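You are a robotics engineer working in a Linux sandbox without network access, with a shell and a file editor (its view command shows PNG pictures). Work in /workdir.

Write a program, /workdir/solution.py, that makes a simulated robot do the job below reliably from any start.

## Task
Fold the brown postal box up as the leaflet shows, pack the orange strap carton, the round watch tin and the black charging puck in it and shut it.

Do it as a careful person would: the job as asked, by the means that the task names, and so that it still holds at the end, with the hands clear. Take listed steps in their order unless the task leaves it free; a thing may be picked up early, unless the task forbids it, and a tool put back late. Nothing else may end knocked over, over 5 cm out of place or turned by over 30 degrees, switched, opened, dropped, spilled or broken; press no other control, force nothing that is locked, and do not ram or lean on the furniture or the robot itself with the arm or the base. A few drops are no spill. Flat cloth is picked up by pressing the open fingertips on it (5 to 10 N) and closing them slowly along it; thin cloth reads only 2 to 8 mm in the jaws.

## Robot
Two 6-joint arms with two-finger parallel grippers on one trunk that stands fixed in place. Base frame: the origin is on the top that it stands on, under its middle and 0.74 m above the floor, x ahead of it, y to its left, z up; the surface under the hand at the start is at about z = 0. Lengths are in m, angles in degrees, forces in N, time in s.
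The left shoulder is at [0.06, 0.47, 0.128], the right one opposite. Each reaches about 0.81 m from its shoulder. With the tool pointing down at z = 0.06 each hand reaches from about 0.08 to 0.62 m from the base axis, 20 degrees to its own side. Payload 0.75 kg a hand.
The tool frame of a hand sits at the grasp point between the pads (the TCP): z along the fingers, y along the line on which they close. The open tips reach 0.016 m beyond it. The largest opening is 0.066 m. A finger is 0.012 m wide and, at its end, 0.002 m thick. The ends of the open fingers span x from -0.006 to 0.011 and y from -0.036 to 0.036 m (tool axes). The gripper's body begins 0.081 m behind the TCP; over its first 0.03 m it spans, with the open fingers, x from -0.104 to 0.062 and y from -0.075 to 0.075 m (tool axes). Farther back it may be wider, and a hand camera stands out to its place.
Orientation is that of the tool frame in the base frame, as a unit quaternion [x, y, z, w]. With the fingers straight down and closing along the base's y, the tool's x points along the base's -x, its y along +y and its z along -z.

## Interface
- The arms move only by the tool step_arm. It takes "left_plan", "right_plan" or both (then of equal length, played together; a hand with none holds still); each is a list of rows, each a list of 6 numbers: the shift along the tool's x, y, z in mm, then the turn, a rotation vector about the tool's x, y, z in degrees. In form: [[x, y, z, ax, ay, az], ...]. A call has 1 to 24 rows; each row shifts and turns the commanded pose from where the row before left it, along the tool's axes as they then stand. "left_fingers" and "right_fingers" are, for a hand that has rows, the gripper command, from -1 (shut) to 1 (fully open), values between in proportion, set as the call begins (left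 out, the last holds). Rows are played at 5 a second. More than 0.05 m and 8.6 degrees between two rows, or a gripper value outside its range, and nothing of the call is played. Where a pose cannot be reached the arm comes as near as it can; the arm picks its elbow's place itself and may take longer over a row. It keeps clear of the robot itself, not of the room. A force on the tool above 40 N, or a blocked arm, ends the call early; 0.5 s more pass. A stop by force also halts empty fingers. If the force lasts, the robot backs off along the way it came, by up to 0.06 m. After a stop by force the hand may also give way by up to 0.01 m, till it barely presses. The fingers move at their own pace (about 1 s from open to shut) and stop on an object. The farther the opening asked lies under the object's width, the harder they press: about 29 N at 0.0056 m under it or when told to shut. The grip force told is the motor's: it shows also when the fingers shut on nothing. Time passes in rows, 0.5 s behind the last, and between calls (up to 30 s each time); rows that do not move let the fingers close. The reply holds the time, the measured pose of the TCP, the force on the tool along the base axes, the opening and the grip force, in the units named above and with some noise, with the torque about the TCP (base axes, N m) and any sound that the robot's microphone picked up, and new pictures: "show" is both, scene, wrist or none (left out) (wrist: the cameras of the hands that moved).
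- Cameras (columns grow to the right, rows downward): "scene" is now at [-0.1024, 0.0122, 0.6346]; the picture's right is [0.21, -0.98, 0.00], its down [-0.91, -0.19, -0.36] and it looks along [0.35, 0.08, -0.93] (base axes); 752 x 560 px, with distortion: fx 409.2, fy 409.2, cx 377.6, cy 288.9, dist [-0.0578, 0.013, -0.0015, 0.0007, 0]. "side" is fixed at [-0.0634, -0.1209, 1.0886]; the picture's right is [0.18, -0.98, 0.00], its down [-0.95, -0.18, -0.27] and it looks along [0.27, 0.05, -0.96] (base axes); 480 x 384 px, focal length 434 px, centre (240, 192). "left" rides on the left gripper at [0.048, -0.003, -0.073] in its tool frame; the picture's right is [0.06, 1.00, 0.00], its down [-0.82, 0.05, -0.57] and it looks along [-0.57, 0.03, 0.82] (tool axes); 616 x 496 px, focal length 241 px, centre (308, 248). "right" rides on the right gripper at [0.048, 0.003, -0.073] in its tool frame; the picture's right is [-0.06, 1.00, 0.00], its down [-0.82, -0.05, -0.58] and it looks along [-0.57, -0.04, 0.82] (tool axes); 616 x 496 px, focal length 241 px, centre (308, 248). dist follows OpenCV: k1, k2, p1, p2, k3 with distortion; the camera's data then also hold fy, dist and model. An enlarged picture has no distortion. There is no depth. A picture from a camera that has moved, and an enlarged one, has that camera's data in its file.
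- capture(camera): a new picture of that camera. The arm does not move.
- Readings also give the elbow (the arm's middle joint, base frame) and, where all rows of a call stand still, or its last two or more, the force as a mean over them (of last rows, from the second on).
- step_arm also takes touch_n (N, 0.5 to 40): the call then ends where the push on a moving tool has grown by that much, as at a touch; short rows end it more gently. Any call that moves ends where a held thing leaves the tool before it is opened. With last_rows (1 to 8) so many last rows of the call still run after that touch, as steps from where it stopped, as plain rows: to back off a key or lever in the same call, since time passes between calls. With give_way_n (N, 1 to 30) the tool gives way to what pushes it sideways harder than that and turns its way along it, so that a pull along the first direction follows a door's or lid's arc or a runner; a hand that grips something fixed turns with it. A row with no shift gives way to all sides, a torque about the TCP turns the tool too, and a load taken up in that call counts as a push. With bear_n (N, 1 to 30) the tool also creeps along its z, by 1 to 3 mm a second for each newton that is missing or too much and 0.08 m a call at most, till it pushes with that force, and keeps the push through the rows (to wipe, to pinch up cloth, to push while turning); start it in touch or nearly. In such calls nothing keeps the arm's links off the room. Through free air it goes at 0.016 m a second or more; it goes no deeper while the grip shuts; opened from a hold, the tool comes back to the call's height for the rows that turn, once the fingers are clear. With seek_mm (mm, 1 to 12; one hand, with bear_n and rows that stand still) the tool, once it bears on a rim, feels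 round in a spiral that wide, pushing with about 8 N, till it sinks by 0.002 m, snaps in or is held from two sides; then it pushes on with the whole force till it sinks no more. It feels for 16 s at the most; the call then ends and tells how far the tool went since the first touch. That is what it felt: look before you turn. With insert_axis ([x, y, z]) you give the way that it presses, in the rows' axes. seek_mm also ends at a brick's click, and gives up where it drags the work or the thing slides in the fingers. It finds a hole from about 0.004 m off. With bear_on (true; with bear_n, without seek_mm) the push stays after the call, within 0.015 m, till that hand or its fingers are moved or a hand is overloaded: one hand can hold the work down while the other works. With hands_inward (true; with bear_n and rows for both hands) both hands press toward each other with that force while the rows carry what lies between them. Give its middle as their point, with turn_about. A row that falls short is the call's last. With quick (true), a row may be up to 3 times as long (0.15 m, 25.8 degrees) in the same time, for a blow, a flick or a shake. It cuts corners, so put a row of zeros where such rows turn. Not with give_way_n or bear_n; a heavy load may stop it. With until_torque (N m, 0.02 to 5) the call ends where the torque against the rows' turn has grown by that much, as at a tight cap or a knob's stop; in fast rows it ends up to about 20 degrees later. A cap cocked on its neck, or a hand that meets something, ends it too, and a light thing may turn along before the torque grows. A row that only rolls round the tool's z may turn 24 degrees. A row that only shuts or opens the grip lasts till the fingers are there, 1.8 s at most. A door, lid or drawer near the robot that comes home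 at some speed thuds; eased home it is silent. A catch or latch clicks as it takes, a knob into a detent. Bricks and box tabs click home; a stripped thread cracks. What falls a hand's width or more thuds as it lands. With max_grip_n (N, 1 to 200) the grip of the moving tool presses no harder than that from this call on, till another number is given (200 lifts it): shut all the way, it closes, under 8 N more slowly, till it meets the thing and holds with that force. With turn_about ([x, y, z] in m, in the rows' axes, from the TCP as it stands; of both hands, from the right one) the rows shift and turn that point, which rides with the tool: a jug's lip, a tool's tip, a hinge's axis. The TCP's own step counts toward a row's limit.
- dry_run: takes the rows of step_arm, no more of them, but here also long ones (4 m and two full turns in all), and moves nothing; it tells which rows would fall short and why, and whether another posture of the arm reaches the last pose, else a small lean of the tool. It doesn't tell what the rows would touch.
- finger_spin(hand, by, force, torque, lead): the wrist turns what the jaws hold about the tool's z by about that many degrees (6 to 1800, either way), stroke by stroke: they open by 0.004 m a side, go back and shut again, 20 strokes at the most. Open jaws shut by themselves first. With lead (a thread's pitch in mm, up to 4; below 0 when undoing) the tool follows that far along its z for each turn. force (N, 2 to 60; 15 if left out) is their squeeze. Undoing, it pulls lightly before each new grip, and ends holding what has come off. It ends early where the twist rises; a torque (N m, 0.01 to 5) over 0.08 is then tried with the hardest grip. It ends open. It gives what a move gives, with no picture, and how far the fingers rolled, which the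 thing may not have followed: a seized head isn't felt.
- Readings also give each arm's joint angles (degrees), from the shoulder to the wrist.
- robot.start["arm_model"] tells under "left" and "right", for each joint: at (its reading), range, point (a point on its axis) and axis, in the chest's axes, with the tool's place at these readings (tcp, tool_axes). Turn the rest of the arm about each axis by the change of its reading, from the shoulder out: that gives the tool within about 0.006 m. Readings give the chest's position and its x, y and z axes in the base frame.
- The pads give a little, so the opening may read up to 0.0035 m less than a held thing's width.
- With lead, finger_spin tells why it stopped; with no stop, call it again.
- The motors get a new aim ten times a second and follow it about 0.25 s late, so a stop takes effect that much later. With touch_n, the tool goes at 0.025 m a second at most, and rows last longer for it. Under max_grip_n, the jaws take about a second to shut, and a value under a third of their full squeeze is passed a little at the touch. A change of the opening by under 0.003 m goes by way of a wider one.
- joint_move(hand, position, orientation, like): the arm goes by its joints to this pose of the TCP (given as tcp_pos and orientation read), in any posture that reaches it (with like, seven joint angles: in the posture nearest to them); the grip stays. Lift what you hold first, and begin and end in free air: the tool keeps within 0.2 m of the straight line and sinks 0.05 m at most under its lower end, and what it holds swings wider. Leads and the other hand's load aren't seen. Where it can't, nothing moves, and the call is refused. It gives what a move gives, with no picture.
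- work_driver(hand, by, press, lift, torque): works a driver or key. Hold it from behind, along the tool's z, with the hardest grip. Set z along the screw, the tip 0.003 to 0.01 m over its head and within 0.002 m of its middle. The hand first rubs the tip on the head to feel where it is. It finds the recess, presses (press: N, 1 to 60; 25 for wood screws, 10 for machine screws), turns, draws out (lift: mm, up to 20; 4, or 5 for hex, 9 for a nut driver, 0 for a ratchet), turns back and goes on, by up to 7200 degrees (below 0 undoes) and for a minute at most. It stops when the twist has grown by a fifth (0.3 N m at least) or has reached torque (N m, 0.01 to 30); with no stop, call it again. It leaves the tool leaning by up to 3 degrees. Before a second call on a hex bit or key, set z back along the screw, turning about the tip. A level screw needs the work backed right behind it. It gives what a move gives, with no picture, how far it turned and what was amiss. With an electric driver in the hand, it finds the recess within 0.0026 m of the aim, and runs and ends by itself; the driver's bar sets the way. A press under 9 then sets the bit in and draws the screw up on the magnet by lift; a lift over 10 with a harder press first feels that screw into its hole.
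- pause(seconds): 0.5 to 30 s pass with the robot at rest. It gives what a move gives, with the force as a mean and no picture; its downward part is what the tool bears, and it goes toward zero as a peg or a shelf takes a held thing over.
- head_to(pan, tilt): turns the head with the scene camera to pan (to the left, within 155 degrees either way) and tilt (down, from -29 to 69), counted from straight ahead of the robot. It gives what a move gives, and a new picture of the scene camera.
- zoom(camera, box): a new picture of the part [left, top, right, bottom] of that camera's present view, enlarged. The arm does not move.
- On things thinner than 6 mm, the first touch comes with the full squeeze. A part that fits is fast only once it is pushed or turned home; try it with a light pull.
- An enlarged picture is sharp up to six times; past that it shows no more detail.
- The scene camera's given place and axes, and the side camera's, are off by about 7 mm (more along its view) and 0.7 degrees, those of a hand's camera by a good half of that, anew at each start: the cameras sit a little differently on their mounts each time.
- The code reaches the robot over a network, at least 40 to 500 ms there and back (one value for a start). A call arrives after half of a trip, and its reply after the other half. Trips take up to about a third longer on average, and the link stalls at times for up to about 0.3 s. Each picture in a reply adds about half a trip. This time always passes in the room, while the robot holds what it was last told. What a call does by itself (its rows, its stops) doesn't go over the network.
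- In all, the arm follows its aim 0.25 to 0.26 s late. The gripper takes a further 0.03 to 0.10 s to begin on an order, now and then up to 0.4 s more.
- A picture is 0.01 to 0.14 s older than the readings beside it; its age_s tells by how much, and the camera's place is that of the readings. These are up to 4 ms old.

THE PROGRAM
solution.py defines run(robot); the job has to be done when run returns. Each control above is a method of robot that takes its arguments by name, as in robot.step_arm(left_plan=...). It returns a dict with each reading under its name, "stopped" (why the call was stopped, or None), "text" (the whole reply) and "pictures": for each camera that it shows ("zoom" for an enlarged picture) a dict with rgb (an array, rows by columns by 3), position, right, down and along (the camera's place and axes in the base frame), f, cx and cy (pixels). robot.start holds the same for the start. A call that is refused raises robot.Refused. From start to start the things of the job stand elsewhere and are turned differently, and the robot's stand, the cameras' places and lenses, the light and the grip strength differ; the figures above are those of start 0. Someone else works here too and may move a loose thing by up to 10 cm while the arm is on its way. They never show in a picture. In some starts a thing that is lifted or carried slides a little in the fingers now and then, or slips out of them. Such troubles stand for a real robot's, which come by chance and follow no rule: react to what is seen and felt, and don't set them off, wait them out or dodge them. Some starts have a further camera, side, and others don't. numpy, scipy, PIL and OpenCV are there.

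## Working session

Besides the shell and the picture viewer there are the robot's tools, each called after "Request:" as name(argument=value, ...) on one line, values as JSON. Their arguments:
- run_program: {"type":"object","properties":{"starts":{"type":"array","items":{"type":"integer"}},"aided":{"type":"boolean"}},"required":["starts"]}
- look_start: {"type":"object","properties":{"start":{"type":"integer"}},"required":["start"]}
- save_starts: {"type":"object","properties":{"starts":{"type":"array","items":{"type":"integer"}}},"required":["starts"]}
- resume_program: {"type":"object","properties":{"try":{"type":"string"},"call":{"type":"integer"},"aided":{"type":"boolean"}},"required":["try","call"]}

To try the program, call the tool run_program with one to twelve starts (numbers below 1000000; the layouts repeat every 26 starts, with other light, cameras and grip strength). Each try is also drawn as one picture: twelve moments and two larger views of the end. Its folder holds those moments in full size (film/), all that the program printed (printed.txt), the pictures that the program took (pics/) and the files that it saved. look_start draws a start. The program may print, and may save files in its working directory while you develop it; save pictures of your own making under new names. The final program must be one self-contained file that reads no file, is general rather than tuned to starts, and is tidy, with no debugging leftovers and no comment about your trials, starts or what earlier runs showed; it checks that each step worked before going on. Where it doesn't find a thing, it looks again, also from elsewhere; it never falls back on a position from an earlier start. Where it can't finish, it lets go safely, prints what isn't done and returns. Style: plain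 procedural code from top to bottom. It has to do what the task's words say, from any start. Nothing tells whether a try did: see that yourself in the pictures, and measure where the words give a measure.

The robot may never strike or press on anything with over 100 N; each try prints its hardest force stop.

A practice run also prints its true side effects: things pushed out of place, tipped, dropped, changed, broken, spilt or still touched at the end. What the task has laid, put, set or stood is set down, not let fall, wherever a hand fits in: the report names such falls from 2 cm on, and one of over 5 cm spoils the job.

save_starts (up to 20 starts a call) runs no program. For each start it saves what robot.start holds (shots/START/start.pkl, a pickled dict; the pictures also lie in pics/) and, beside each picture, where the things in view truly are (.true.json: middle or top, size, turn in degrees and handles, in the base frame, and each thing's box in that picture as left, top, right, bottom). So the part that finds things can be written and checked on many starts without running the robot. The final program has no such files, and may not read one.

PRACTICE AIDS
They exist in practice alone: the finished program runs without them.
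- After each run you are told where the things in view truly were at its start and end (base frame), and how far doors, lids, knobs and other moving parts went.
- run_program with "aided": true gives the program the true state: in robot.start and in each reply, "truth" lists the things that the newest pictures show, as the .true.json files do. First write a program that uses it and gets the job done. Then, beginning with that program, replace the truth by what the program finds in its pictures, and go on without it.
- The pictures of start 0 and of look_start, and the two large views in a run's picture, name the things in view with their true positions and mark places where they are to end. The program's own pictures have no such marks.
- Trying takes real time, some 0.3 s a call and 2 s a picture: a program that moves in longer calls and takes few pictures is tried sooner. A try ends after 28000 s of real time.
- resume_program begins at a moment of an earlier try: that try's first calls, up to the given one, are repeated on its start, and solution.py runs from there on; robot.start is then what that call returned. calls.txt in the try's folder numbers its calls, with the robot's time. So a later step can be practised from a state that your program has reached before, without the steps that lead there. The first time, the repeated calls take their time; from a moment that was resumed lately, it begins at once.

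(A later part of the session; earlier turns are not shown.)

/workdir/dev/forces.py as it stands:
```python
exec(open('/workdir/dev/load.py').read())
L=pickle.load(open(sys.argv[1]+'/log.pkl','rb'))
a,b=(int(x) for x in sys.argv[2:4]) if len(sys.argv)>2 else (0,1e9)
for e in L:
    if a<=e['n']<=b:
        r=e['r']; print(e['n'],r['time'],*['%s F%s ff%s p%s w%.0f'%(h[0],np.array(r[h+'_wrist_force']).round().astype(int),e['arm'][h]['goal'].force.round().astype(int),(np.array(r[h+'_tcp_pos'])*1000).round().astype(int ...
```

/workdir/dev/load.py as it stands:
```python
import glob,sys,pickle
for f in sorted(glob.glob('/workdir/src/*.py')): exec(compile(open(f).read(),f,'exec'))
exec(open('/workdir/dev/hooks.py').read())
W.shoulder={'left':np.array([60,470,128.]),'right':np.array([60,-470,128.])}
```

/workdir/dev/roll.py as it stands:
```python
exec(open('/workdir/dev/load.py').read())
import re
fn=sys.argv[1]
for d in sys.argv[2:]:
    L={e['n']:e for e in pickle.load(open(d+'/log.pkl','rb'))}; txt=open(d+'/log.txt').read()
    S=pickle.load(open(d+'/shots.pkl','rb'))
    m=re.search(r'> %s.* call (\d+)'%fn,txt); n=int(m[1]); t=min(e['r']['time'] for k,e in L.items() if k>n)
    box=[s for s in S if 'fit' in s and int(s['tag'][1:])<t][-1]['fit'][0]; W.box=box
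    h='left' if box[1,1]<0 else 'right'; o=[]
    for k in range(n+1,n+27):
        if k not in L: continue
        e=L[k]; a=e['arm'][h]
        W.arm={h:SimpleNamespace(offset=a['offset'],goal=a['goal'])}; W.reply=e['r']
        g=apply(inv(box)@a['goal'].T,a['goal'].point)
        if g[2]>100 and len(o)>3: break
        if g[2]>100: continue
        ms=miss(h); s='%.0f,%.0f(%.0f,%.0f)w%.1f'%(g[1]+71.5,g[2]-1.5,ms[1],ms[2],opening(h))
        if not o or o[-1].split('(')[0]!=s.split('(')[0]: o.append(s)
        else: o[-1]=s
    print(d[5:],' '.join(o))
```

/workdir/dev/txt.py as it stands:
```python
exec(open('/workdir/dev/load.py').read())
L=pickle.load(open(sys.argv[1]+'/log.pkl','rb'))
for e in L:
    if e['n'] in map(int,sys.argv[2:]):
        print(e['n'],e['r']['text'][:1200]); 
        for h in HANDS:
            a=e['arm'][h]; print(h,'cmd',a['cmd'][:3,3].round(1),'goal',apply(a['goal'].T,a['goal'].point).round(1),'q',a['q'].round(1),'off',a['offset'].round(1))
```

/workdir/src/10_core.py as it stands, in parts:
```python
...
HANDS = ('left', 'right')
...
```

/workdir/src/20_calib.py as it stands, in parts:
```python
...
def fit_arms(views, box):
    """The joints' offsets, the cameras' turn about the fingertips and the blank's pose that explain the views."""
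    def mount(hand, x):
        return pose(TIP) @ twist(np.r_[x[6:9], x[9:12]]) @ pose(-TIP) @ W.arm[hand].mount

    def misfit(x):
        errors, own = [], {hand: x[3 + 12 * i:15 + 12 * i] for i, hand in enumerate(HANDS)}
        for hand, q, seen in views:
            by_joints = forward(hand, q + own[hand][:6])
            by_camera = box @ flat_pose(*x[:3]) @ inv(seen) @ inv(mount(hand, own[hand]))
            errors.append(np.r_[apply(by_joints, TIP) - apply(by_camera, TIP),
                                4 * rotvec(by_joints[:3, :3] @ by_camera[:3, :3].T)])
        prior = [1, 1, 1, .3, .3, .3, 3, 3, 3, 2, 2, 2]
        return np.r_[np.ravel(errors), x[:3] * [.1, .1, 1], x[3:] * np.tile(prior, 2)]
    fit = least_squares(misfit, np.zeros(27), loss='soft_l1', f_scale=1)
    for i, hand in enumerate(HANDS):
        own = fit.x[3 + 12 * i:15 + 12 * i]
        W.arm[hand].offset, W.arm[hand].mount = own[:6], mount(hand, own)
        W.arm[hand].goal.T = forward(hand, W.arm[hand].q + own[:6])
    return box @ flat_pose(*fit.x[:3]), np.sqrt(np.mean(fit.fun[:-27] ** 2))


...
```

```bash
cd /workdir; python3 - <<'E'
s=open('src/20_calib.py').read()
s=s.replace("""    fit = least_squares(misfit, np.zeros(27), loss='soft_l1', f_scale=1)
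    for i, hand in enumerate(HANDS):""","""    fit = least_squares(misfit, np.zeros(27), loss='soft_l1', f_scale=1)
    errors = np.linalg.norm(fit.fun[:-27].reshape(-1, 6), axis=1)
    worst = views[errors.argmax()]
    if errors.max() > 4 and sum(view[0] == worst[0] for view in views) > 4:
        return fit_arms([view for view in views if view is not worst], box)
    for i, hand in enumerate(HANDS):""")
open('src/20_calib.py','w').write(s)
E
python3 dev/t_cal3.py runs/054_start38; grep -h -A12 '> curl_top' runs/054_start*/log.txt | grep -v '^--' | grep -E 'curl|roll|STOP|LOOK|HEARD' | cut -c1-150 | head -90; cat dev/dry.py
```

```text
054_start38 12 0.27 183/189 143/150 154/164 127/129 152/158 91/99 126/129 108/112 190/194 161/169 88/106 118/120
> curl_top call 263
LOOK t565 191,-98,179 mv -0,5,0 sh 0.79 F=15 T=57 | err -0,-0,-0.3 | true  
> roll_in call 285
   HEARD click, click call 308
LOOK t632 190,-99,179 mv 1,2,-0 sh 0.78 F=89 | err 0,0,0.5 | true  
LOOK t718 190,-99,179 mv 0,-0,0 sh 0.79 Lb=87 Rb=86 | err -1,0,-0.5 | true Lb=86 Rb=86 
LOOK t752 161,13,180 mv 1,1,-0 sh 0.80  | err -0,0,-0.4 | true  
> curl_top call 348
LOOK t533 186,-105,180 mv 2,10,-0 sh 0.75 F=16 T=54 | err 0,0,-0.1 | true  
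> roll_in call 371
LOOK t585 185,-107,180 mv 1,3,0 sh 0.71 F=91 | err 1,-0,0.0 | true T=75 
   HEARD click, click call 410
LOOK t610 184,-106,180 mv 0,-1,0 sh 0.67  | err 0,0,0.2 | true T=90 
LOOK t681 184,-106,180 mv -0,0,-0 sh 0.68 Lb=86 Rb=86 | err 0,1,0.1 | true Lb=86 Rb=86 
> curl_top call 289
LOOK t608 191,-98,178 mv 1,8,0 sh 0.71 F=19 T=52 | err -0,-0,-0.1 | true  
> roll_in call 311
LOOK t677 190,-99,177 mv 1,0,-0 sh 0.60 F=91 | err -0,0,0.6 | true  
   HEARD click, click call 351
LOOK t710 190,-99,177 mv 0,0,0 sh 0.58  | err -0,0,0.6 | true  
LOOK t797 189,-100,177 mv 1,1,-0 sh 0.63 Lb=89 Rb=87 | err -0,1,-0.4 | true R=92 Lb=86 Rb=86 
> curl_top call 264
LOOK t459 190,-96,178 mv 1,10,-0 sh 0.73 F=13 T=56 | err -1,0,-0.6 | true  
> roll_in call 286
LOOK t517 188,-111,177 mv 1,15,-1 sh 0.65 F=42 | err -1,-0,-0.4 | true L=81 R=80 
> roll_in call 321
LOOK t573 188,-114,176 mv 0,3,-0 sh 0.59 F=50 | err -1,-0,-0.8 | true L=81 R=81 
> curl_top call 275
LOOK t505 191,-103,178 mv -0,8,-0 sh 0.78 F=14 T=58 | err -0,0,-0.2 | true  
> roll_in call 296
   STOP call 315 t 547.1 stopped in row 4 (left hand): the held thing left the tool; the commanded pose is now the  squeeze:922 < roll_in:1005 < g:162
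   STOP call 317 t 551.2 stopped in row 4 (left hand): the held thing left the tool; the commanded pose is now the  squeeze:922 < roll_in:1005 < g:162
LOOK t568 191,-112,178 mv -1,9,-0 sh 0.62 F=53 | err 0,0,-0.6 | true L=81 R=80 
> roll_in call 331
LOOK t629 190,-112,178 mv 1,0,-0 sh 0.73 F=90 | err -0,0,-0.7 | true  
   HEARD click, click call 370
LOOK t655 190,-111,178 mv 0,-1,0 sh 0.71  | err -0,0,-0.6 | true  
> curl_top call 272
LOOK t488 188,-102,180 mv 1,7,-0 sh 0.76 F=11 T=60 | err -1,0,-0.4 | true  
> roll_in call 293
LOOK t546 187,-102,179 mv 1,0,-0 sh 0.74 F=89 | err -1,1,0.1 | true T=74 
   HEARD click, click call 332
LOOK t573 187,-102,179 mv 0,-1,0 sh 0.69  | err -1,0,0.1 | true T=89 
LOOK t650 186,-101,179 mv 0,-1,0 sh 0.75 Lb=88 Rb=87 | err -0,0,0.3 | true Lb=86 Rb=86 
> curl_top call 273
LOOK t565 191,-104,179 mv -2,9,0 sh 0.77 F=13 T=58 | err 0,-0,-0.8 | true  
> roll_in call 296
   STOP call 317 t 616.5 stopped in row 5 (left hand): the held thing left the tool; the commanded pose is now the  squeeze:922 < roll_in:1005 < g:162
LOOK t632 190,-107,179 mv 1,3,0 sh 0.75 F=89 | err 0,0,-0.6 | true T=76 
   HEARD click, click call 336
LOOK t664 189,-106,179 mv 1,-2,0 sh 0.72  | err 1,1,-0.6 | true T=90 
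LOOK t755 189,-105,179 mv 0,-1,-0 sh 0.68 Lb=87 Rb=86 | err -0,0,-0.6 | true Lb=86 Rb=86 
> curl_top call 274
LOOK t475 188,-103,178 mv 1,8,0 sh 0.73 F=14 T=58 | err -1,1,0.2 | true  
> roll_in call 296
   STOP call 317 t 518.4 stopped in row 5 (left hand): the held thing left the tool; the commanded pose is now the  squeeze:922 < roll_in:1005 < g:162
LOOK t535 185,-106,178 mv 3,2,-0 sh 0.70 F=90 | err -1,1,-0.0 | true T=74 
   HEARD click, click call 334
LOOK t557 185,-105,178 mv 0,-1,0 sh 0.69  | err -1,1,0.0 | true T=90 
LOOK t633 184,-106,177 mv 0,1,-0 sh 0.70 Lb=86 Rb=86 | err -0,1,-0.2 | true Lb=86 Rb=86 
> curl_top call 314
LOOK t551 184,-109,179 mv 1,13,-0 sh 0.75 F=12 T=50 | err -1,0,0.3 | true  
> roll_in call 336
   STOP call 358 t 597.0 stopped in row 3 (left hand): the held thing left the tool; the commanded pose is now the  squeeze:922 < roll_in:1005 < g:162
LOOK t612 185,-120,178 mv -1,11,-1 sh 0.59 F=52 | err -1,0,-0.2 | true L=81 R=81 I=70 
> roll_in call 371
   STOP call 392 t 658.1 stopped in row 5 (left hand): the held thing left the tool; the commanded pose is now the  squeeze:922 < roll_in:1005 < g:162
LOOK t673 184,-130,178 mv 1,10,-0 sh 0.57 F=52 | err -1,-0,0.3 | true L=81 R=81 I=71 
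> curl_top call 285
LOOK t513 192,-101,179 mv 0,8,0 sh 0.72 F=12 T=59 | err -0,1,0.5 | true  
> roll_in call 306
   STOP call 326 t 558.1 stopped in row 3 (left hand): the held thing left the tool; the commanded pose is now the  squeeze:922 < roll_in:1005 < g:162
LOOK t576 190,-105,179 mv 2,4,0 sh 0.70 F=90 | err -1,-0,0.6 | true T=73 
   HEARD click, click call 344
LOOK t601 190,-105,179 mv 0,-0,0 sh 0.65  | err -0,1,0.6 | true T=88 
LOOK t680 189,-106,179 mv 1,0,0 sh 0.73 Lb=87 Rb=86 | err -1,0,-0.1 | true R=92 Lb=86 Rb=86 
> curl_top call 302
LOOK t510 188,-103,179 mv 1,8,0 sh 0.80 F=17 T=53 | err 1,1,-0.7 | true  
> roll_in call 325
   STOP call 344 t 549.3 stopped in row 4 (left hand): the held thing left the tool; the commanded pose is now the  squeeze:922 < roll_in:1005 < g:162
   STOP call 346 t 552.6 stopped in row 4 (left hand): the held thing left the tool; the commanded pose is now the  squeeze:922 < roll_in:1005 < g:162
LOOK t569 188,-105,179 mv 0,2,-0 sh 0.65 F=53 | err 0,1,-0.9 | true L=81 R=81 I=50 
> roll_in call 360
LOOK t623 186,-103,178 mv 2,-1,-0 sh 0.73 F=90 | err -0,1,-0.2 | true T=77 
   HEARD click, click call 399
LOOK t649 186,-102,179 mv 0,-1,0 sh 0.76  | err 0,1,-0.2 | true T=89 
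"""python3 dev/dry.py state.pkl : run exp.py's main with a fake robot; report limits and clearances per source line"""
exec(open('/workdir/dev/load.py').read())
import inspect
from scipy.spatial import cKDTree
DEV.fake=True
n,d=pickle.load(open(sys.argv[1],'rb')); vars(W).update(d)
for h in HANDS: W.arm[h].bias[:]=0
def boxpts(x,y,z,g=8):
    ax=[np.linspace(a,b,max(2,int((b-a)/g)+1)) for a,b in (x,y,z)]; P=np.stack(np.meshgrid(*ax,indexing='ij'),-1); m=np.ones(P.shape[:3],bool); m[1:-1,1:-1,1:-1]=False; return P[m]
FIX=np.vstack([boxpts((-35,35),(-55,55),(-111,-78)),boxpts((-35,35),(-42,42),(-200,-111)),boxpts((35,62),(-18,18),(-95,-65)),boxpts((-104,-61),(-21,21),(-125,-85)),boxpts((-61,-35),(-15,15),(-125,-100))])
def fingers(w):
    return np.vstack([boxpts((-1.6-.17*d,8.7+.17*d),sorted((s*w/2,s*(w/2+min(42,2+.62*d)))),(16-d,16-d+.01),5) for d in np.arange(0,95,5) for s in (-1,1)])
WID={h:66 for h in HANDS}; LOG={}
def cloud(h):
    a=W.arm[h]; T,p,_=chain(h,a.q+a.offset); f=apply(T,fingers(WID[h])); b=apply(T,FIX)
    return f,b,p
def panel_pts():
    out=[]
    for k,(_,_,_,o) in PANELS.items():
        o=np.array(o); g=np.stack(np.meshgrid(np.arange(o[:,0].min(),o[:,0].max()+1,6),np.arange(o[:,1].min(),o[:,1].max()+1,6)),-1).reshape(-1,2)
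        g=np.array([p for p in g if cv2.pointPolygonTest(o.astype(np.float32),tuple(map(float,p)),True)>-1]); 
        out.append((k,np.c_[g,np.full(len(g),1.5)]))
    return out
PP=panel_pts()
_nr=next_row; CNT=[0]
def next_row(h,goal):
    q0=W.arm[h].q.copy(); r=_nr(h,goal); a=W.arm[h]; CNT[0]+=1
    fr=[f for f in inspect.stack(0)[1:12] if f.function not in ('go','<dictcomp>','<listcomp>','settle','<module>')]
    key=(h,' < '.join('%s:%d'%(f.function,f.lineno) for f in fr[:3]))
    f,b,p=cloud(h); o=[x for x in HANDS if x!=h][0]; f2,b2,p2=cloud(o); al=np.vstack([f,b])
    lo=np.array([-175,-104,2,-175,-105,-175]);hi=np.array([175,70,178,175,126,175])
    card=np.vstack([apply(W.box@folded(k,W.angle),g) for k,g in PP])
    v=dict(lim=np.minimum(a.q-lo,hi-a.q).min(),sing=abs(a.q[4]),jump=-abs(a.q-q0).max()/r[1],ik=-np.linalg.norm(forward(h,a.q+a.offset)[:3,3]-goal.T[:3,3]),table=b[:,2].min(),
      hands=cKDTree(np.vstack([f2,b2])).query(al[::2])[0].min(),leaf=((312+al[:,2]*.577-al[:,0])*.866)[abs(al[:,1])<330].min(initial=999),
      post=(np.hypot(al[:,0]+al[:,2]*.16,al[:,1])-35).min(),trunk=np.linalg.norm(al+goal.force*[2.5,2.5,1]-[0,0,57],axis=1).min()-65,tray=(al[:,2]-24)[al[:,1]>150].min(initial=999),card=cKDTree(card).query(b)[0].min(),base=min((np.hypot(*(al[al[:,2]<150][:,:2]-W.shoulder[x][:2]).T)-75).min(initial=999) for x in HANDS))
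    L=LOG.setdefault(key,dict(v))
    for k in v: L[k]=min(L[k],v[k])
    L['q']=a.q.copy()
    return r
class Fake:
    class Refused(Exception): pass
    t=0
    def rep(s):
        r={'stopped':None,'time':round(s.t,1),'text':''}
        for h in HANDS:
            q=W.arm[h].q; T=forward(h,q); sg=-1 if h=='left' else 1
            r.update({h+'_tcp_pos':T[:3,3]/1000,h+'_orientation':Rotation.from_matrix(T[:3,:3]).as_quat(),h+'_joint angles':[sg*q[0],q[1],0,q[2],sg*q[3],q[4],sg*q[5]],h+'_width':WID[h]/1000,h+'_wrist_force':np.zeros(3),h+'_finger_force':0})
        return r
    def step_arm(s,**k): s.t+=.8+.2*len(k.get('left_plan') or k['right_plan']); return s.rep()
    def joint_move(s,**k): s.t+=.8; return s.rep()
    def pause(s,seconds): s.t+=seconds; return s.rep()
_go=go
def go(paths,*a,grip=None,**k):
    for h,w in (grip or {}).items():
        if w>WID[h] or not k.get('max_grip_n',200)<100: WID[h]=w
        else: WID[h]=w+22
    return _go(paths,*a,grip=grip,**k)
W.robot=Fake(); W.reply=W.robot.rep()
exec(compile(open(sys.argv[2] if len(sys.argv)>2 else '/workdir/exp.py').read(),'exp','exec'))
try: main(W.robot)
except Exception: print(traceback.format_exc()[-700:])
TH=dict(lim=6,sing=21,jump=-14,ik=-.5,table=12,hands=18,leaf=10,post=6,card=8,base=25,trunk=8,tray=10)
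for (h,k),L in LOG.items():
    bad={a:round(float(L[a])) for a in TH if L[a]<TH[a]}
    if bad: print(h[0],k,bad,L['q'].round().astype(int).tolist())
print('time',W.robot.t)
```

```bash
cd /workdir; python3 dev/roll.py curl_top runs/054_start{1,13,30,31,33,34,35,36,37,40,41} | cut -c1-260;  python3 dev/roll.py roll_in runs/054_start{1,13,30,31,33,34,35,36,37,40,41} | sed 's/.*\(-2,36\)/\1/' | cut -c1-200
```

```text
054_start1 -21,38(0,-1)w46.4 -32,31(1,0)w2.2 -35,30(1,1)w2.6 -40,25(-1,-2)w3.2 -45,19(-1,-3)w2.6 -46,11(-1,-3)w2.2 -46,4(-1,-0)w2.6 -48,6(0,-2)w30.4 -54,73(-0,-1)w30.4
054_start13 -21,37(1,-1)w45.9 -32,30(2,1)w2.3 -35,30(-2,-2)w3.0 -40,25(-1,-2)w4.0 -45,19(0,-2)w4.0 -46,11(-1,-1)w4.0 -46,4(-1,-2)w3.6 -48,6(1,-2)w29.7 -54,73(1,-0)w29.7
054_start30 -21,37(-0,-1)w45.8 -33,30(1,2)w2.2 -35,30(-2,-2)w3.1 -40,25(-2,-3)w3.3 -45,19(-1,-2)w3.5 -46,11(-1,-2)w3.7 -46,4(-1,-1)w3.3 -48,6(-0,-2)w29.7 -54,73(0,0)w29.7
054_start31 -20,39(-0,-0)w46.2 -31,31(-0,0)w2.3 -35,30(-2,-3)w3.2 -40,25(-3,-5)w3.4 -45,19(-0,-1)w3.4 -46,11(0,-1)w3.8 -46,4(1,2)w3.8 -48,6(-1,-3)w29.8 -54,73(-0,-1)w29.8
054_start33 -21,38(-0,-1)w46.1 -32,30(0,0)w2.6 -35,30(-3,-4)w3.7 -40,25(-2,-4)w4.9 -45,19(-1,-3)w4.9 -46,11(-1,-3)w4.8 -46,4(-1,-1)w3.9 -48,6(0,-2)w30.3 -54,73(-1,-1)w30.1
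054_start34 -21,38(-0,0)w46.5 -32,30(-0,-0)w2.3 -35,30(-3,-3)w3.6 -40,25(-2,-3)w4.3 -45,19(-1,-2)w4.3 -46,11(-1,-2)w4.3 -46,4(-1,-1)w4.0 -48,6(-2,-4)w30.0 -54,73(-0,-1)w30.0
054_start35 -21,38(-0,-0)w46.4 -32,31(-0,1)w2.4 -35,30(-3,-4)w3.0 -40,25(-2,-3)w3.7 -45,19(-1,-3)w3.8 -46,11(-0,-5)w3.5 -46,4(0,0)w3.5 -48,6(0,-3)w29.8 -54,73(2,2)w29.8
054_start36 -21,37(0,0)w46.4 -32,30(1,1)w2.4 -35,30(-2,-3)w3.4 -40,25(-1,-2)w4.0 -45,19(-0,-2)w4.0 -46,11(-1,-1)w4.0 -46,4(-0,-1)w3.8 -48,6(-1,-3)w30.0 -54,73(-0,-0)w30.0
054_start37 -21,38(-1,0)w46.1 -32,30(0,-1)w2.5 -35,30(-1,-3)w3.6 -40,25(-1,-3)w5.0 -45,19(-0,-3)w5.0 -46,11(-2,-4)w2.2 -46,4(-1,2)w2.2 -48,6(-0,-1)w29.9 -54,73(-1,0)w29.9
054_start40 -21,37(-1,-0)w46.0 -32,30(-0,0)w2.4 -35,30(-3,-3)w3.4 -40,25(-2,-2)w4.4 -45,19(-0,-2)w4.4 -46,11(-1,-2)w4.4 -46,4(-0,-0)w4.0 -48,6(-1,-2)w30.0 -54,73(-1,-1)w30.0
054_start41 -21,38(0,-1)w46.0 -32,30(2,0)w2.2 -35,30(-1,-1)w2.7 -40,25(-3,-4)w2.7 -45,19(-2,-4)w2.4 -46,11(-2,-3)w2.5 -46,4(-1,-1)w3.2 -48,6(2,-3)w29.5 -54,73(0,-2)w29.5
-2,36(2,1)w42.2 36,27(-6,-11)w39.4 30,20(-4,-9)w29.4 22,14(-1,-3)w23.4 15,11(0,-0)w17.6 8,8(2,2)w8.3 8,10(-0,2)w55.7
054_start13 -72,14(-1,-1)w65.7 -46,3(-1,-2)w65.7 -37,4(4,8)w65.7 -35,12(3,3)w65.7 -30,22(2,2)w66.0 -23,29(1,1)w66.0 -15,34(0,0)w66.0 -8,36(1,1)w66.0 -3,37(0,-1)w66.0 -3,36(2,2)w42.2 36,27(-6,-10)w38.9
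-2,36(2,1)w42.2 36,27(-7,-9)w39.4 30,20(-4,-9)w30.6 22,14(-1,-3)w22.7 15,11(-0,-1)w17.6 8,8(2,2)w8.6 8,10(-1,1)w56.3
-2,36(2,1)w42.0 36,27(-7,-13)w38.6 30,20(-5,-10)w29.6 22,14(0,-3)w21.8 15,11(4,2)w14.9 8,8(7,9)w2.3 8,10(0,5)w56.3
-2,36(2,0)w42.0 36,27(-5,-9)w39.1 30,20(-1,1)w29.6 22,14(2,6)w21.8 15,11(5,8)w16.8 8,8(6,11)w12.9 8,10(6,16)w55.8
-2,36(2,0)w42.2 36,27(-5,-9)w39.3 30,20(-3,-6)w30.7 22,14(0,-2)w22.1 15,11(2,1)w17.8 8,8(0,3)w8.3 8,10(0,5)w55.8
-2,36(1,-1)w41.9 36,27(-7,-10)w39.2 30,20(-3,-6)w29.6 22,14(0,-1)w21.6 15,11(0,3)w13.0 8,8(3,6)w8.2 8,10(3,15)w55.8
-2,36(2,1)w42.4 36,27(-5,-9)w39.4 30,20(-5,-9)w30.0 22,14(-1,-1)w19.4 15,11(2,3)w14.8 8,8(2,5)w8.4 8,10(4,14)w56.0
054_start37 -72,14(1,2)w65.9 -46,3(-1,0)w65.9 -37,4(6,9)w65.9 -35,12(3,4)w65.9 -30,22(3,3)w65.9 -23,29(1,2)w65.9 -15,34(1,1)w65.9 -8,36(1,2)w65.9 -3,37(1,-0)w65.9 -3,36(3,1)w42.5 36,27(1,4)w40.0 30,20
054_start40 -72,14(-0,-1)w66.0 -46,3(-1,-1)w66.0 -37,4(5,7)w66.0 -35,12(3,4)w66.0 -30,22(2,2)w66.0 -23,29(0,1)w66.0 -15,34(1,1)w66.0 -8,36(1,1)w66.0 -3,37(-0,0)w66.0 -3,36(2,0)w42.0 36,27(-6,-10)w39.6
-2,36(2,2)w42.1 36,27(-5,-10)w39.1 30,20(-1,1)w29.8 22,14(2,4)w21.7 15,11(4,7)w17.5 8,8(6,11)w14.4 8,10(4,13)w55.6
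```

```bash
cd /workdir; python3 dev/txt.py runs/054_start33 315 | head -12 | cut -c1-400; python3 dev/forces.py runs/054_start33 311 321 | cut -c1-60;  python3 dev/forces.py runs/054_start31 298 310 | cut -c1-130; grep -n mark runs/054_start31/log.txt runs/054_start41/log.txt; cat exp.py
```

```text
315 time: 547.1
left_tcp_pos: [0.1997, -0.0401, 0.0282]
left_orientation: [0.029, 0.999, 0.018, 0.02]
left_wrist_force: [-1.5, 4.6, 0.4]
left_mean force: [0.75, -5.0, 5.26]
left_torque: [-0.18, 0.03, 0.02]
left_width: 0.0337
left_finger_force: 0.5
left_joint angles: [75.7, 42.1, 0.0, 64.1, -2.8, 75.2, 73.0]
left_elbow: [0.12, 0.232, 0.3109]
right_tcp_pos: [0.227, -0.3867, 0.2469]
right_orientation: [-0.375, 0.926, 0.043, 0.003]
311 539.1 l F[-2 11  2] ff[ 0 -3 -3] p[199 -45  54] w42 r F[
312 542.5 l F[-1  9  2] ff[ 0 -3 -3] p[199 -46  54] w42 r F[
314 545.6 l F[-3 13  2] ff[  0   0 -10] p[200 -40  33] w39 r
315 547.1 l F[-2  5  0] ff[  0   0 -10] p[200 -40  28] w34 r
316 549.8 l F[ 0  0 -2] ff[  0   0 -10] p[200 -42  36] w30 r
317 551.2 l F[-1  4  0] ff[  0   0 -10] p[200 -41  34] w21 r
318 553.4 l F[-1  2  3] ff[  0   0 -10] p[201 -42  35] w22 r
319 555.1 l F[  4 -13   4] ff[  0   0 -10] p[201 -41  34] w1
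320 560.5 l F[  3 -11   0] ff[ 0  0 -6] p[201 -38  34] w13 r
321 562.6 l F[ 1 -4 -3] ff[0 0 0] p[202 -37  40] w56 r F[ 0 
298 484.5 l F[-4 13  2] ff[ 0 -5 -1] p[192 -35  66] w66 r F[ 0 -4 18] ff[  0   3 -23] p[ 185 -147   19] w44 
299 485.6 l F[-3 13  2] ff[ 0 -6 -1] p[192 -40  66] w66 r F[-1 -2 17] ff[  0   3 -23] p[ 185 -147   19] w44 
300 487.2 l F[-2 11  2] ff[ 0 -4 -5] p[195 -43  58] w54 r F[-1 -2 19] ff[  0   2 -23] p[ 185 -147   19] w44 
301 488.9 l F[-2 11  2] ff[ 0 -4 -4] p[197 -49  56] w46 r F[-1 -3 19] ff[  0   2 -23] p[ 185 -147   19] w44 
302 490.4 l F[-2 12  2] ff[ 0 -3 -4] p[199 -52  52] w42 r F[-2 -2 21] ff[  0   2 -23] p[ 185 -147   19] w44 
303 493.0 l F[-2 11  2] ff[ 0 -3 -4] p[199 -52  52] w42 r F[ 1  0 -5] ff[0 0 0] p[ 185 -148   24] w44 
304 496.5 l F[0 9 2] ff[ 0 -3 -4] p[198 -52  52] w42 r F[-3  0 -4] ff[0 0 0] p[ 239 -407  248] w44 
306 499.9 l F[-2 14 -1] ff[  0   0 -10] p[200 -43  26] w39 r F[ 1 -2  2] ff[0 0 0] p[ 239 -407  246] w44 
307 501.6 l F[ 1 -4  3] ff[  0   0 -10] p[199 -44  22] w30 r F[ 1 -2  1] ff[0 0 0] p[ 239 -407  246] w44 
308 503.2 l F[  2 -11   7] ff[  0   0 -10] p[199 -45  22] w22 r F[ 1 -1  1] ff[0 0 0] p[ 239 -407  246] w44 
309 504.9 l F[  2 -13   8] ff[  0   0 -10] p[199 -46  24] w15 r F[-1 -1  1] ff[0 0 0] p[ 238 -407  246] w44 
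310 510.1 l F[  2 -12   7] ff[ 0  0 -6] p[198 -44  28] w2 r F[ 0 -2  2] ff[0 0 0] p[ 238 -407  245] w44 
runs/054_start31/log.txt:1:== mark 1 call 25 t 34.5
runs/054_start31/log.txt:12:== mark 2 call 145 t 217.1
runs/054_start31/log.txt:16:== mark 3 call 186 t 298.4
runs/054_start31/log.txt:23:== mark 4 call 264 t 426.7
runs/054_start31/log.txt:32:== mark c304 call 304 t 496.5
runs/054_start41/log.txt:1:== mark 1 call 25 t 35.5
runs/054_start41/log.txt:14:== mark 2 call 181 t 264.1
runs/054_start41/log.txt:18:== mark 3 call 219 t 341.6
runs/054_start41/log.txt:25:== mark 4 call 302 t 475.4
runs/054_start41/log.txt:39:== mark 5 call 412 t 652.8
runs/054_start41/log.txt:43:== mark 6 call 451 t 732.9
runs/054_start41/log.txt:50:== mark 7 call 524 t 847.6
runs/054_start41/log.txt:57:== mark 8 call 610 t 1021.8
runs/054_start41/log.txt:107:== mark 9 call 798 t 1210.2
runs/054_start41/log.txt:110:== mark 10 call 835 t 1274.6
runs/054_start41/log.txt:111:== mark c341 call 341 t 545.0
def main(robot):
    DEV.trace=True; DEV.hide=''; DEV.focus=((0,-60,30),75)
    hand=W.front
    tip, _ = jaws(hand, 'front')
    def tt(tag):
        DEV.head=True; trace(hand,tag,True); keep(robot.capture(camera=hand)['pictures'][hand]['rgb'],tag)
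    tt('before'); rest(W.back)
    for x, z, width in (36, 27, 39), (30, 20, 30), (22, 14, 21), (15, 11, 13):
        squeeze(hand, tip(x, z, 0, width + 1, -10 * Z), width, speed=4, wait=3)
        tt('w%d'%width)
    squeeze(hand, tip(8.3, 8, 0, 10, -6 * Z), 0, wait=20)
    tt('sq')
```

```bash
cd /workdir; python3 - <<'E'
exec(open('dev/load.py').read())
L=pickle.load(open('runs/054_start33/log.pkl','rb'))
for e in L:
    if e['n'] in (315,): print(e['r']['stopped'])
L=pickle.load(open('runs/054_start41/log.pkl','rb'))
for e in L:
    if e['r']['stopped']: print(e['n'],e['r']['stopped'])
E
python3 dev/forces.py runs/054_start33 311 322 | sed 's/.* r F/r F/'
```

```text
stopped in row 4 (left hand): the held thing left the tool; the commanded pose is now the measured one
344 stopped in row 4 (left hand): the held thing left the tool; the commanded pose is now the measured one
346 stopped in row 4 (left hand): the held thing left the tool; the commanded pose is now the measured one
646 stopped in row 1 (left hand): the force on the tool passed its limit at 47 N (the readings are from after the stop); the commanded pose is now the measured one
r F[-1 -1 -4] ff[0 0 0] p[ 199 -156   32] w44 
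r F[-4  0 -5] ff[0 0 0] p[ 227 -388  248] w44 
r F[2 1 4] ff[0 0 0] p[ 227 -386  247] w44 
r F[-2 -2 -1] ff[0 0 0] p[ 227 -387  247] w44 stopped in row 4 (left hand): the held thing left 
r F[2 0 1] ff[0 0 0] p[ 227 -387  247] w44 
r F[2 1 2] ff[0 0 0] p[ 228 -386  247] w44 stopped in row 4 (left hand): the held thing left 
r F[3 1 2] ff[0 0 0] p[ 228 -386  247] w44 
r F[2 0 2] ff[0 0 0] p[ 228 -386  247] w44 
r F[1 1 1] ff[0 0 0] p[ 228 -386  246] w44 
r F[ 0  2 -1] ff[0 0 0] p[ 228 -386  246] w44 
r F[0 0 0] ff[0 0 0] p[ 228 -386  246] w44 
```

```bash
cd /workdir; grep -h REACH runs/05[2-4]*/log.txt | cut -c1-230 | head -20; sed -n '/== mark 6/,$p' runs/054_start36/log.txt | cut -c1-200; sed -n '/== mark 9/,$p' runs/054_start30/log.txt | cut -c1-220; grep -h -A3 '> shut_lid' runs/054_start*/log.txt | grep LOOK | cut -c1-150
```

```text
   REACH call 517 r as the arm can: row 22 (row 22: joint 5 at its end (1 is at the shoulder); short by 0.004 m and 0.0 degrees) twist_flap:1088 < g:1624 < <lambda>:1447
   REACH call 519 far as the arm can: row 1 (row 1: joint 5 at its end (1 is at the shoulder); short by 0.005 m and 1.0 degrees) let_go:741 < g:1624 < bring:1367
   REACH call 521 far as the arm can: row 1 (row 1: joint 5 at its end (1 is at the shoulder); short by 0.005 m and 1.0 degrees) let_go:741 < g:1624 < bring:1367
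   REACH call 524  far as the arm can: row 1 (row 1: joint 5 at its end (1 is at the shoulder); short by 0.03 m and 2.0 degrees) rest:726 < let_go:742 < g:1624
   REACH call 559 hed as far as the arm can: row 11 (row 11: the arm would meet the other arm; short by 0.011 m and 2.0 degrees) set_down:1247 < pack:1287 < g:1624
   REACH call 569  far as the arm can: row 1 (row 1: joint 5 at its end (1 is at the shoulder); short by 0.02 m and 1.0 degrees) rest:726 < let_go:742 < g:1624
   REACH call 570 far as the arm can: row 1 (row 1: joint 5 at its end (1 is at the shoulder); short by 0.031 m and 2.0 degrees) rest:726 < let_go:742 < g:1624
   REACH call 571 far as the arm can: row 1 (row 1: joint 5 at its end (1 is at the shoulder); short by 0.036 m and 1.0 degrees) rest:726 < let_go:742 < g:1624
   REACH call 592 hed as far as the arm can: row 11 (row 11: the arm would meet the other arm; short by 0.005 m and 1.0 degrees) set_down:1247 < pack:1287 < g:1624
   REACH call 609  far as the arm can: row 1 (row 1: joint 5 at its end (1 is at the shoulder); short by 0.03 m and 2.0 degrees) rest:726 < let_go:742 < g:1624
   REACH call 610 far as the arm can: row 1 (row 1: joint 5 at its end (1 is at the shoulder); short by 0.026 m and 1.0 degrees) rest:726 < let_go:742 < g:1624
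   REACH call 611 far as the arm can: row 1 (row 1: joint 5 at its end (1 is at the shoulder); short by 0.033 m and 1.0 degrees) rest:726 < let_go:742 < g:1624
   REACH call 632 hed as far as the arm can: row 12 (row 12: the arm would meet the other arm; short by 0.009 m and 2.0 degrees) set_down:1247 < pack:1287 < g:1624
   REACH call 649 far as the arm can: row 1 (row 1: joint 5 at its end (1 is at the shoulder); short by 0.028 m and 1.0 degrees) rest:726 < let_go:742 < g:1624
   REACH call 650 far as the arm can: row 1 (row 1: joint 5 at its end (1 is at the shoulder); short by 0.023 m and 1.0 degrees) rest:726 < let_go:742 < g:1624
   REACH call 651 far as the arm can: row 1 (row 1: joint 5 at its end (1 is at the shoulder); short by 0.033 m and 1.0 degrees) rest:726 < let_go:742 < g:1624
   REACH call 672 hed as far as the arm can: row 12 (row 12: the arm would meet the other arm; short by 0.005 m and 1.0 degrees) set_down:1247 < pack:1287 < g:1624
   REACH call 689 far as the arm can: row 1 (row 1: joint 5 at its end (1 is at the shoulder); short by 0.038 m and 2.0 degrees) rest:726 < let_go:742 < g:1624
   REACH call 690 far as the arm can: row 1 (row 1: joint 5 at its end (1 is at the shoulder); short by 0.034 m and 1.0 degrees) rest:726 < let_go:742 < g:1624
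   REACH call 691 far as the arm can: row 1 (row 1: joint 5 at its end (1 is at the shoulder); short by 0.023 m and 1.0 degrees) rest:726 < let_go:742 < g:1624
== mark 6 call 383 t 637.2
> carry_box 9 call 383
LOOK t656 164,14,181 mv -2,-0,1 sh 0.74  | err -1,2,-0.0 | true  
> pry_up right flap 0 0 call 399
LOOK t697 166,16,180 mv -3,-2,-1 sh 0.80 flap=28 | err -1,2,-0.6 | true flap=28 
> raise_back call 426
LOOK t744 179,26,178 mv -12,-10,-2 sh 0.65 B=33 flap=11 | err -1,1,0.0 | true B=33 lid=-0 flap=11 
== mark 7 call 451 t 748.4
> twist_wing -1 153 call 453
LOOK t804 180,27,177 mv -1,-1,-1 sh 0.72 B=30 flap=-2 Lw=88 | err -1,1,0.5 | true B=31 flap=0 Lw=89 
> twist_wing 1 153 call 482
LOOK t864 180,27,178 mv -0,-1,1 sh 0.76 B=30 flap=-5 Rw=88 | err -1,2,0.3 | true B=32 flap=-7 Rw=88 
> twist_flap 120 call 509
   REACH call 517 r as the arm can: row 22 (row 22: joint 5 at its end (1 is at the shoulder); short by 0.004 m and 0.0 degrees) twist_flap:1088 < g:1624 < <lambda>:1447
Letting go to try again: the arm was out of reach
> let_go call 517
   REACH call 519 far as the arm can: row 1 (row 1: joint 5 at its end (1 is at the shoulder); short by 0.005 m and 1.0 degrees) let_go:741 < g:1624 < bring:1367
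   REACH call 521 far as the arm can: row 1 (row 1: joint 5 at its end (1 is at the shoulder); short by 0.005 m and 1.0 degrees) let_go:741 < g:1624 < bring:1367
   REACH call 524  far as the arm can: row 1 (row 1: joint 5 at its end (1 is at the shoulder); short by 0.03 m and 2.0 degrees) rest:726 < let_go:742 < g:1624
LOOK t907 180,33,178 mv 0,-6,-0 sh 0.51 B=24 flap=69 | err -1,1,-0.0 | true B=26 flap=69 
== mark 8 call 534 t 911.6
  locate strap carton 0.95 138.5 277.0 129
  locate watch tin 0.90 201.5 322.5 0
  locate charging puck 0.98 80.0 235.0 0
> pack strap carton call 537
LOOK t911 180,33,178 mv -0,0,-0 sh 0.53  | err -1,1,-0.0 | true  
  locate strap carton 0.95 138.5 277.0 129
  locate strap carton 0.98 139.5 276.0 128
  at strap carton [-0.5  2.5  3.8]
   REACH call 559 hed as far as the arm can: row 11 (row 11: the arm would meet the other arm; short by 0.011 m and 2.0 degrees) set_down:1247 < pack:1287 < g:1624
Packing the strap carton again: the arm was out of reach
  down strap carton [-0.1 -0.1  4. ] 24.8
> let_go call 568
   REACH call 569  far as the arm can: row 1 (row 1: joint 5 at its end (1 is at the shoulder); short by 0.02 m and 1.0 degrees) rest:726 < let_go:742 < g:1624
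   REACH call 570 far as the arm can: row 1 (row 1: joint 5 at its end (1 is at the shoulder); short by 0.031 m and 2.0 degrees) rest:726 < let_go:742 < g:1624
   REACH call 571 far as the arm can: row 1 (row 1: joint 5 at its end (1 is at the shoulder); short by 0.036 m and 1.0 degrees) rest:726 < let_go:742 < g:1624
LOOK t956 180,33,178 mv 0,0,0 sh 0.57  | err -1,1,0.0 | true  
  locate strap carton 0.95 137.5 278.0 128
  locate strap carton 0.98 139.0 277.0 128
  at strap carton [-2.2  2.3  2.6]
   REACH call 592 hed as far as the arm can: row 11 (row 11: the arm would meet the other arm; short by 0.005 m and 1.0 degrees) set_down:1247 < pack:1287 < g:1624
Packing the strap carton again: the arm was out of reach
  down strap carton [-2.3  3.5  2.5] 24.8
> let_go call 608
   REACH call 609  far as the arm can: row 1 (row 1: joint 5 at its end (1 is at the shoulder); short by 0.03 m and 2.0 degrees) rest:726 < let_go:742 < g:1624
   REACH call 610 far as the arm can: row 1 (row 1: joint 5 at its end (1 is at the shoulder); short by 0.026 m and 1.0 degrees) rest:726 < let_go:742 < g:1624
   REACH call 611 far as the arm can: row 1 (row 1: joint 5 at its end (1 is at the shoulder); short by 0.033 m and 1.0 degrees) rest:726 < let_go:742 < g:1624
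LOOK t1007 180,33,178 mv 0,0,0 sh 0.63  | err -1,1,0.0 | true  
  locate strap carton 0.95 138.5 276.5 128
  locate strap carton 0.97 140.0 276.0 128
  at strap carton [-1.1  1.2  1.1]
   REACH call 632 hed as far as the arm can: row 12 (row 12: the arm would meet the other arm; short by 0.009 m and 2.0 degrees) set_down:1247 < pack:1287 < g:1624
Packing the strap carton again: the arm was out of reach
  down strap carton [-1.4  4.4  2.2] 24.8
> let_go call 648
   REACH call 649 far as the arm can: row 1 (row 1: joint 5 at its end (1 is at the shoulder); short by 0.028 m and 1.0 degrees) rest:726 < let_go:742 < g:1624
   REACH call 650 far as the arm can: row 1 (row 1: joint 5 at its end (1 is at the shoulder); short by 0.023 m and 1.0 degrees) rest:726 < let_go:742 < g:1624
   REACH call 651 far as the arm can: row 1 (row 1: joint 5 at its end (1 is at the shoulder); short by 0.033 m and 1.0 degrees) rest:726 < let_go:742 < g:1624
LOOK t1059 180,33,178 mv 0,-0,0 sh 0.65  | err -1,1,0.0 | true  
  locate strap carton 0.95 139.5 273.5 128
  locate strap carton 0.97 141.0 272.5 128
  at strap carton [-2.1  0.7  0.8]
   REACH call 672 hed as far as the arm can: row 12 (row 12: the arm would meet the other arm; short by 0.005 m and 1.0 degrees) set_down:1247 < pack:1287 < g:1624
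Packing the strap carton again: the arm was out of reach
  down strap carton [1.4 3.8 1.3] 24.8
> let_go call 688
   REACH call 689 far as the arm can: row 1 (row 1: joint 5 at its end (1 is at the shoulder); short by 0.038 m and 2.0 degrees) rest:726 < let_go:742 < g:1624
   REACH call 690 far as the arm can: row 1 (row 1: joint 5 at its end (1 is at the shoulder); short by 0.034 m and 1.0 degrees) rest:726 < let_go:742 < g:1624
   REACH call 691 far as the arm can: row 1 (row 1: joint 5 at its end (1 is at the shoulder); short by 0.023 m and 1.0 degrees) rest:726 < let_go:742 < g:1624
LOOK t1111 180,33,178 mv -0,-0,-0 sh 0.62  | err -1,1,0.0 | true  
  locate strap carton 0.95 137.0 271.0 127
  locate strap carton 0.97 138.5 270.5 127
  at strap carton [-1.2  0.3  1.8]
   REACH call 710 hed as far as the arm can: row 13 (row 13: the arm would meet the other arm; short by 0.014 m and 3.0 degrees) set_down:1247 < pack:1287 < g:1624
Packing the strap carton again: the arm was out of reach
   REACH call 711 ached as far as the arm can: row 1 (row 1: the arm would meet the other arm; short by 0.005 m and 0.0 degrees) pack:1291 < g:1624 < pack_goods:1301
Letting go to try again: the arm was out of reach
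> let_go call 711
   REACH call 713 ached as far as the arm can: row 3 (row 3: the arm would meet the other arm; short by 0.006 m and 0.0 degrees) let_go:741 < g:1624 < do:1466
   REACH call 714 ached as far as the arm can: row 1 (row 1: the arm would meet the other arm; short by 0.009 m and 1.0 degrees) let_go:739 < g:1624 < do:1466
   REACH call 715 oached as far as the arm can: row 1 (row 1: the arm would meet the other arm; short by 0.01 m and 1.0 degrees) let_go:739 < g:1624 < do:1466
  locate strap carton 0.41 177.5 90.0 29
  locate strap carton 0.60 180.0 54.0 92
  locate strap carton 0.26 -54.0 192.0 90
  locate strap carton 0.44 251.0 -19.5 47
EXC Failed('the strap carton was not found') find_good:1170 < pack_goods:1298 < do:1467 < steps:1619
   # end dbox 1,-1,-0 Lf=90 Rf=90 F=89 T=89 I=90 B=26 flap=69 Lw=89 Rw=88
== mark 9 call 680 t 1329.5
> shut_lid call 680
   STOP call 696 t 1367.7 stopped in row 2 (right hand): the force on the tool passed its limit at 40 N (the reading shut_lid:1340 < g:1624 < <lambda>:1451
Letting go to try again: the arm was stopped in row 2 (right hand): the force on the tool passed its limit at 40 N (the readings are from after the stop); the commanded pose is now the measured one
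> let_go call 696
LOOK t1379 180,41,175 mv -2,-13,-1 sh 0.76 B=45 lid=22 | err -0,1,0.3 | true T=95 I=84 lid=20 Rw=79 
> shut_lid call 709
   STOP call 723 t 1418.9 stopped in row 2 (right hand): the force on the tool passed its limit at 40 N (the reading shut_lid:1340 < g:1624 < <lambda>:1451
Letting go to try again: the arm was stopped in row 2 (right hand): the force on the tool passed its limit at 40 N (the readings are from after the stop); the commanded pose is now the measured one
> let_go call 723
LOOK t1430 183,53,175 mv -2,-12,-0 sh 0.74 B=45 lid=22 | err -1,2,-0.2 | true T=95 I=84 lid=21 Rw=78 
> shut_lid call 736
   STOP call 750 t 1469.9 stopped in row 2 (right hand): the force on the tool passed its limit at 40 N (the reading shut_lid:1340 < g:1624 < <lambda>:1451
Letting go to try again: the arm was stopped in row 2 (right hand): the force on the tool passed its limit at 40 N (the readings are from after the stop); the commanded pose is now the measured one
> let_go call 750
LOOK t1481 185,64,174 mv -1,-11,-0 sh 0.75 B=45 lid=22 | err 0,2,0.4 | true T=94 I=85 lid=21 Rw=78 
EXC Failed('the panel lid stays at 22 degrees') bring:1370 < shut_box:1451 < do:1463 < steps:1619
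   # end dbox -0,-2,-0 Lf=90 Rf=90 F=89 T=94 I=85 lid=21 flap=68 Lw=88 Rw=78
LOOK t1309 176,30,176 mv -0,-2,0 sh 0.81 B=89 lid=86 | err -0,0,0.0 | true B=89 lid=93 flap=87 
LOOK t1147 174,26,176 mv 0,-1,0 sh 0.73 B=88 lid=87 | err -0,2,-0.0 | true Lb=89 T=94 I=85 B=87 lid=91 flap=88 
LOOK t1238 178,29,176 mv -0,-1,0 sh 0.78 B=88 lid=94 | err -2,1,-0.2 | true B=87 lid=93 flap=87 
LOOK t1151 176,25,177 mv -1,-2,0 sh 0.81 B=88 lid=93 | err -0,0,0.4 | true B=87 lid=92 flap=87 
LOOK t1341 179,29,178 mv -0,-2,0 sh 0.84 B=88 lid=95 | err -1,1,-0.3 | true B=88 lid=93 flap=86 
LOOK t1177 182,29,177 mv 0,-2,-0 sh 0.73 B=88 lid=93 | err -0,1,0.6 | true T=87 B=87 lid=92 flap=87 
LOOK t1271 176,26,178 mv -0,-1,0 sh 0.79 B=88 lid=93 | err -1,2,-0.8 | true B=87 lid=93 flap=86 
```

```bash
cd /workdir; for d in runs/054_start{1,13,30,33,34,35,36,40,41}; do echo $d $(grep -A1 '> twist_wing' $d/log.txt | grep LOOK | sed 's/.*sh [0-9.]*//; s/| err[^|]*|/|/; s/B=[0-9]* //g; s/flap=[-0-9]* //g' | tr '\n' ';') $(grep -A1 '> twist_flap' $d/log.txt | grep LOOK | sed 's/.*sh [0-9.]*//; s/| err[^|]*|/|/'); done; python3 - <<'E'
import pickle,glob
s=pickle.load(open(glob.glob('/workdir/shots/*/start.pkl')[0],'rb'))
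for h in ('left','right'): print(s['arm_model'][h]['range'], s['arm_model'][h]['at'])
E
```

```text
runs/054_start1 Lw=88 | true Lw=89 ; Rw=87 | true Rw=88 ; B=27 lid=2 flap=69 | true B=28 lid=0 flap=69
runs/054_start13 Lw=88 | true Lw=88 ; Rw=86 | true Rw=86 ; B=29 lid=2 flap=69 | true B=31 lid=0 flap=68
runs/054_start30 Lw=89 | true T=87 Lw=89 ; Rw=85 | true T=87 Rw=86 ; B=28 lid=3 flap=68 | true T=87 lid=0 flap=68
runs/054_start33 Lw=88 | true T=86 I=93 Lw=88 ; Rw=86 | true T=86 I=93 Rw=86 ; B=28 flap=69 | true T=86 I=93 lid=0 flap=68
runs/054_start34 Lw=87 | true T=87 Lw=88 ; Rw=86 | true T=87 Rw=86 ; B=29 flap=68 | true T=87 B=30 lid=0 flap=68
runs/054_start35 Lw=88 | true Lw=89 ; Rw=87 | true Rw=88 ; B=28 lid=2 flap=69 | true B=30 lid=0 flap=69
runs/054_start36 Lw=88 | true Lw=89 ; Rw=88 | true Rw=88 ;
runs/054_start40 Lw=89 | true T=86 I=93 Lw=89 ; Rw=87 | true T=86 I=93 Rw=87 ; B=28 lid=2 flap=69 | true T=86 I=93 B=30 lid=0 flap=69
runs/054_start41 Lw=88 | true Lw=89 ; Rw=86 | true Rw=87 ; B=29 flap=70 | true B=30 lid=0 flap=68
[[-175.0, 175.0], [-104.0, 70.0], [0.0, 0.0], [2.0, 178.0], [-175.0, 175.0], [-105.0, 126.0], [-175.0, 175.0]] [12.12, -14.93, 0.0, 90.69, 0.02, 105.41, 11.99]
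[[-175.0, 175.0], [-104.0, 70.0], [0.0, 0.0], [2.0, 178.0], [-175.0, 175.0], [-105.0, 126.0], [-175.0, 175.0]] [0.06, -3.67, 0.0, 99.26, -0.08, 85.52, -0.37]
```

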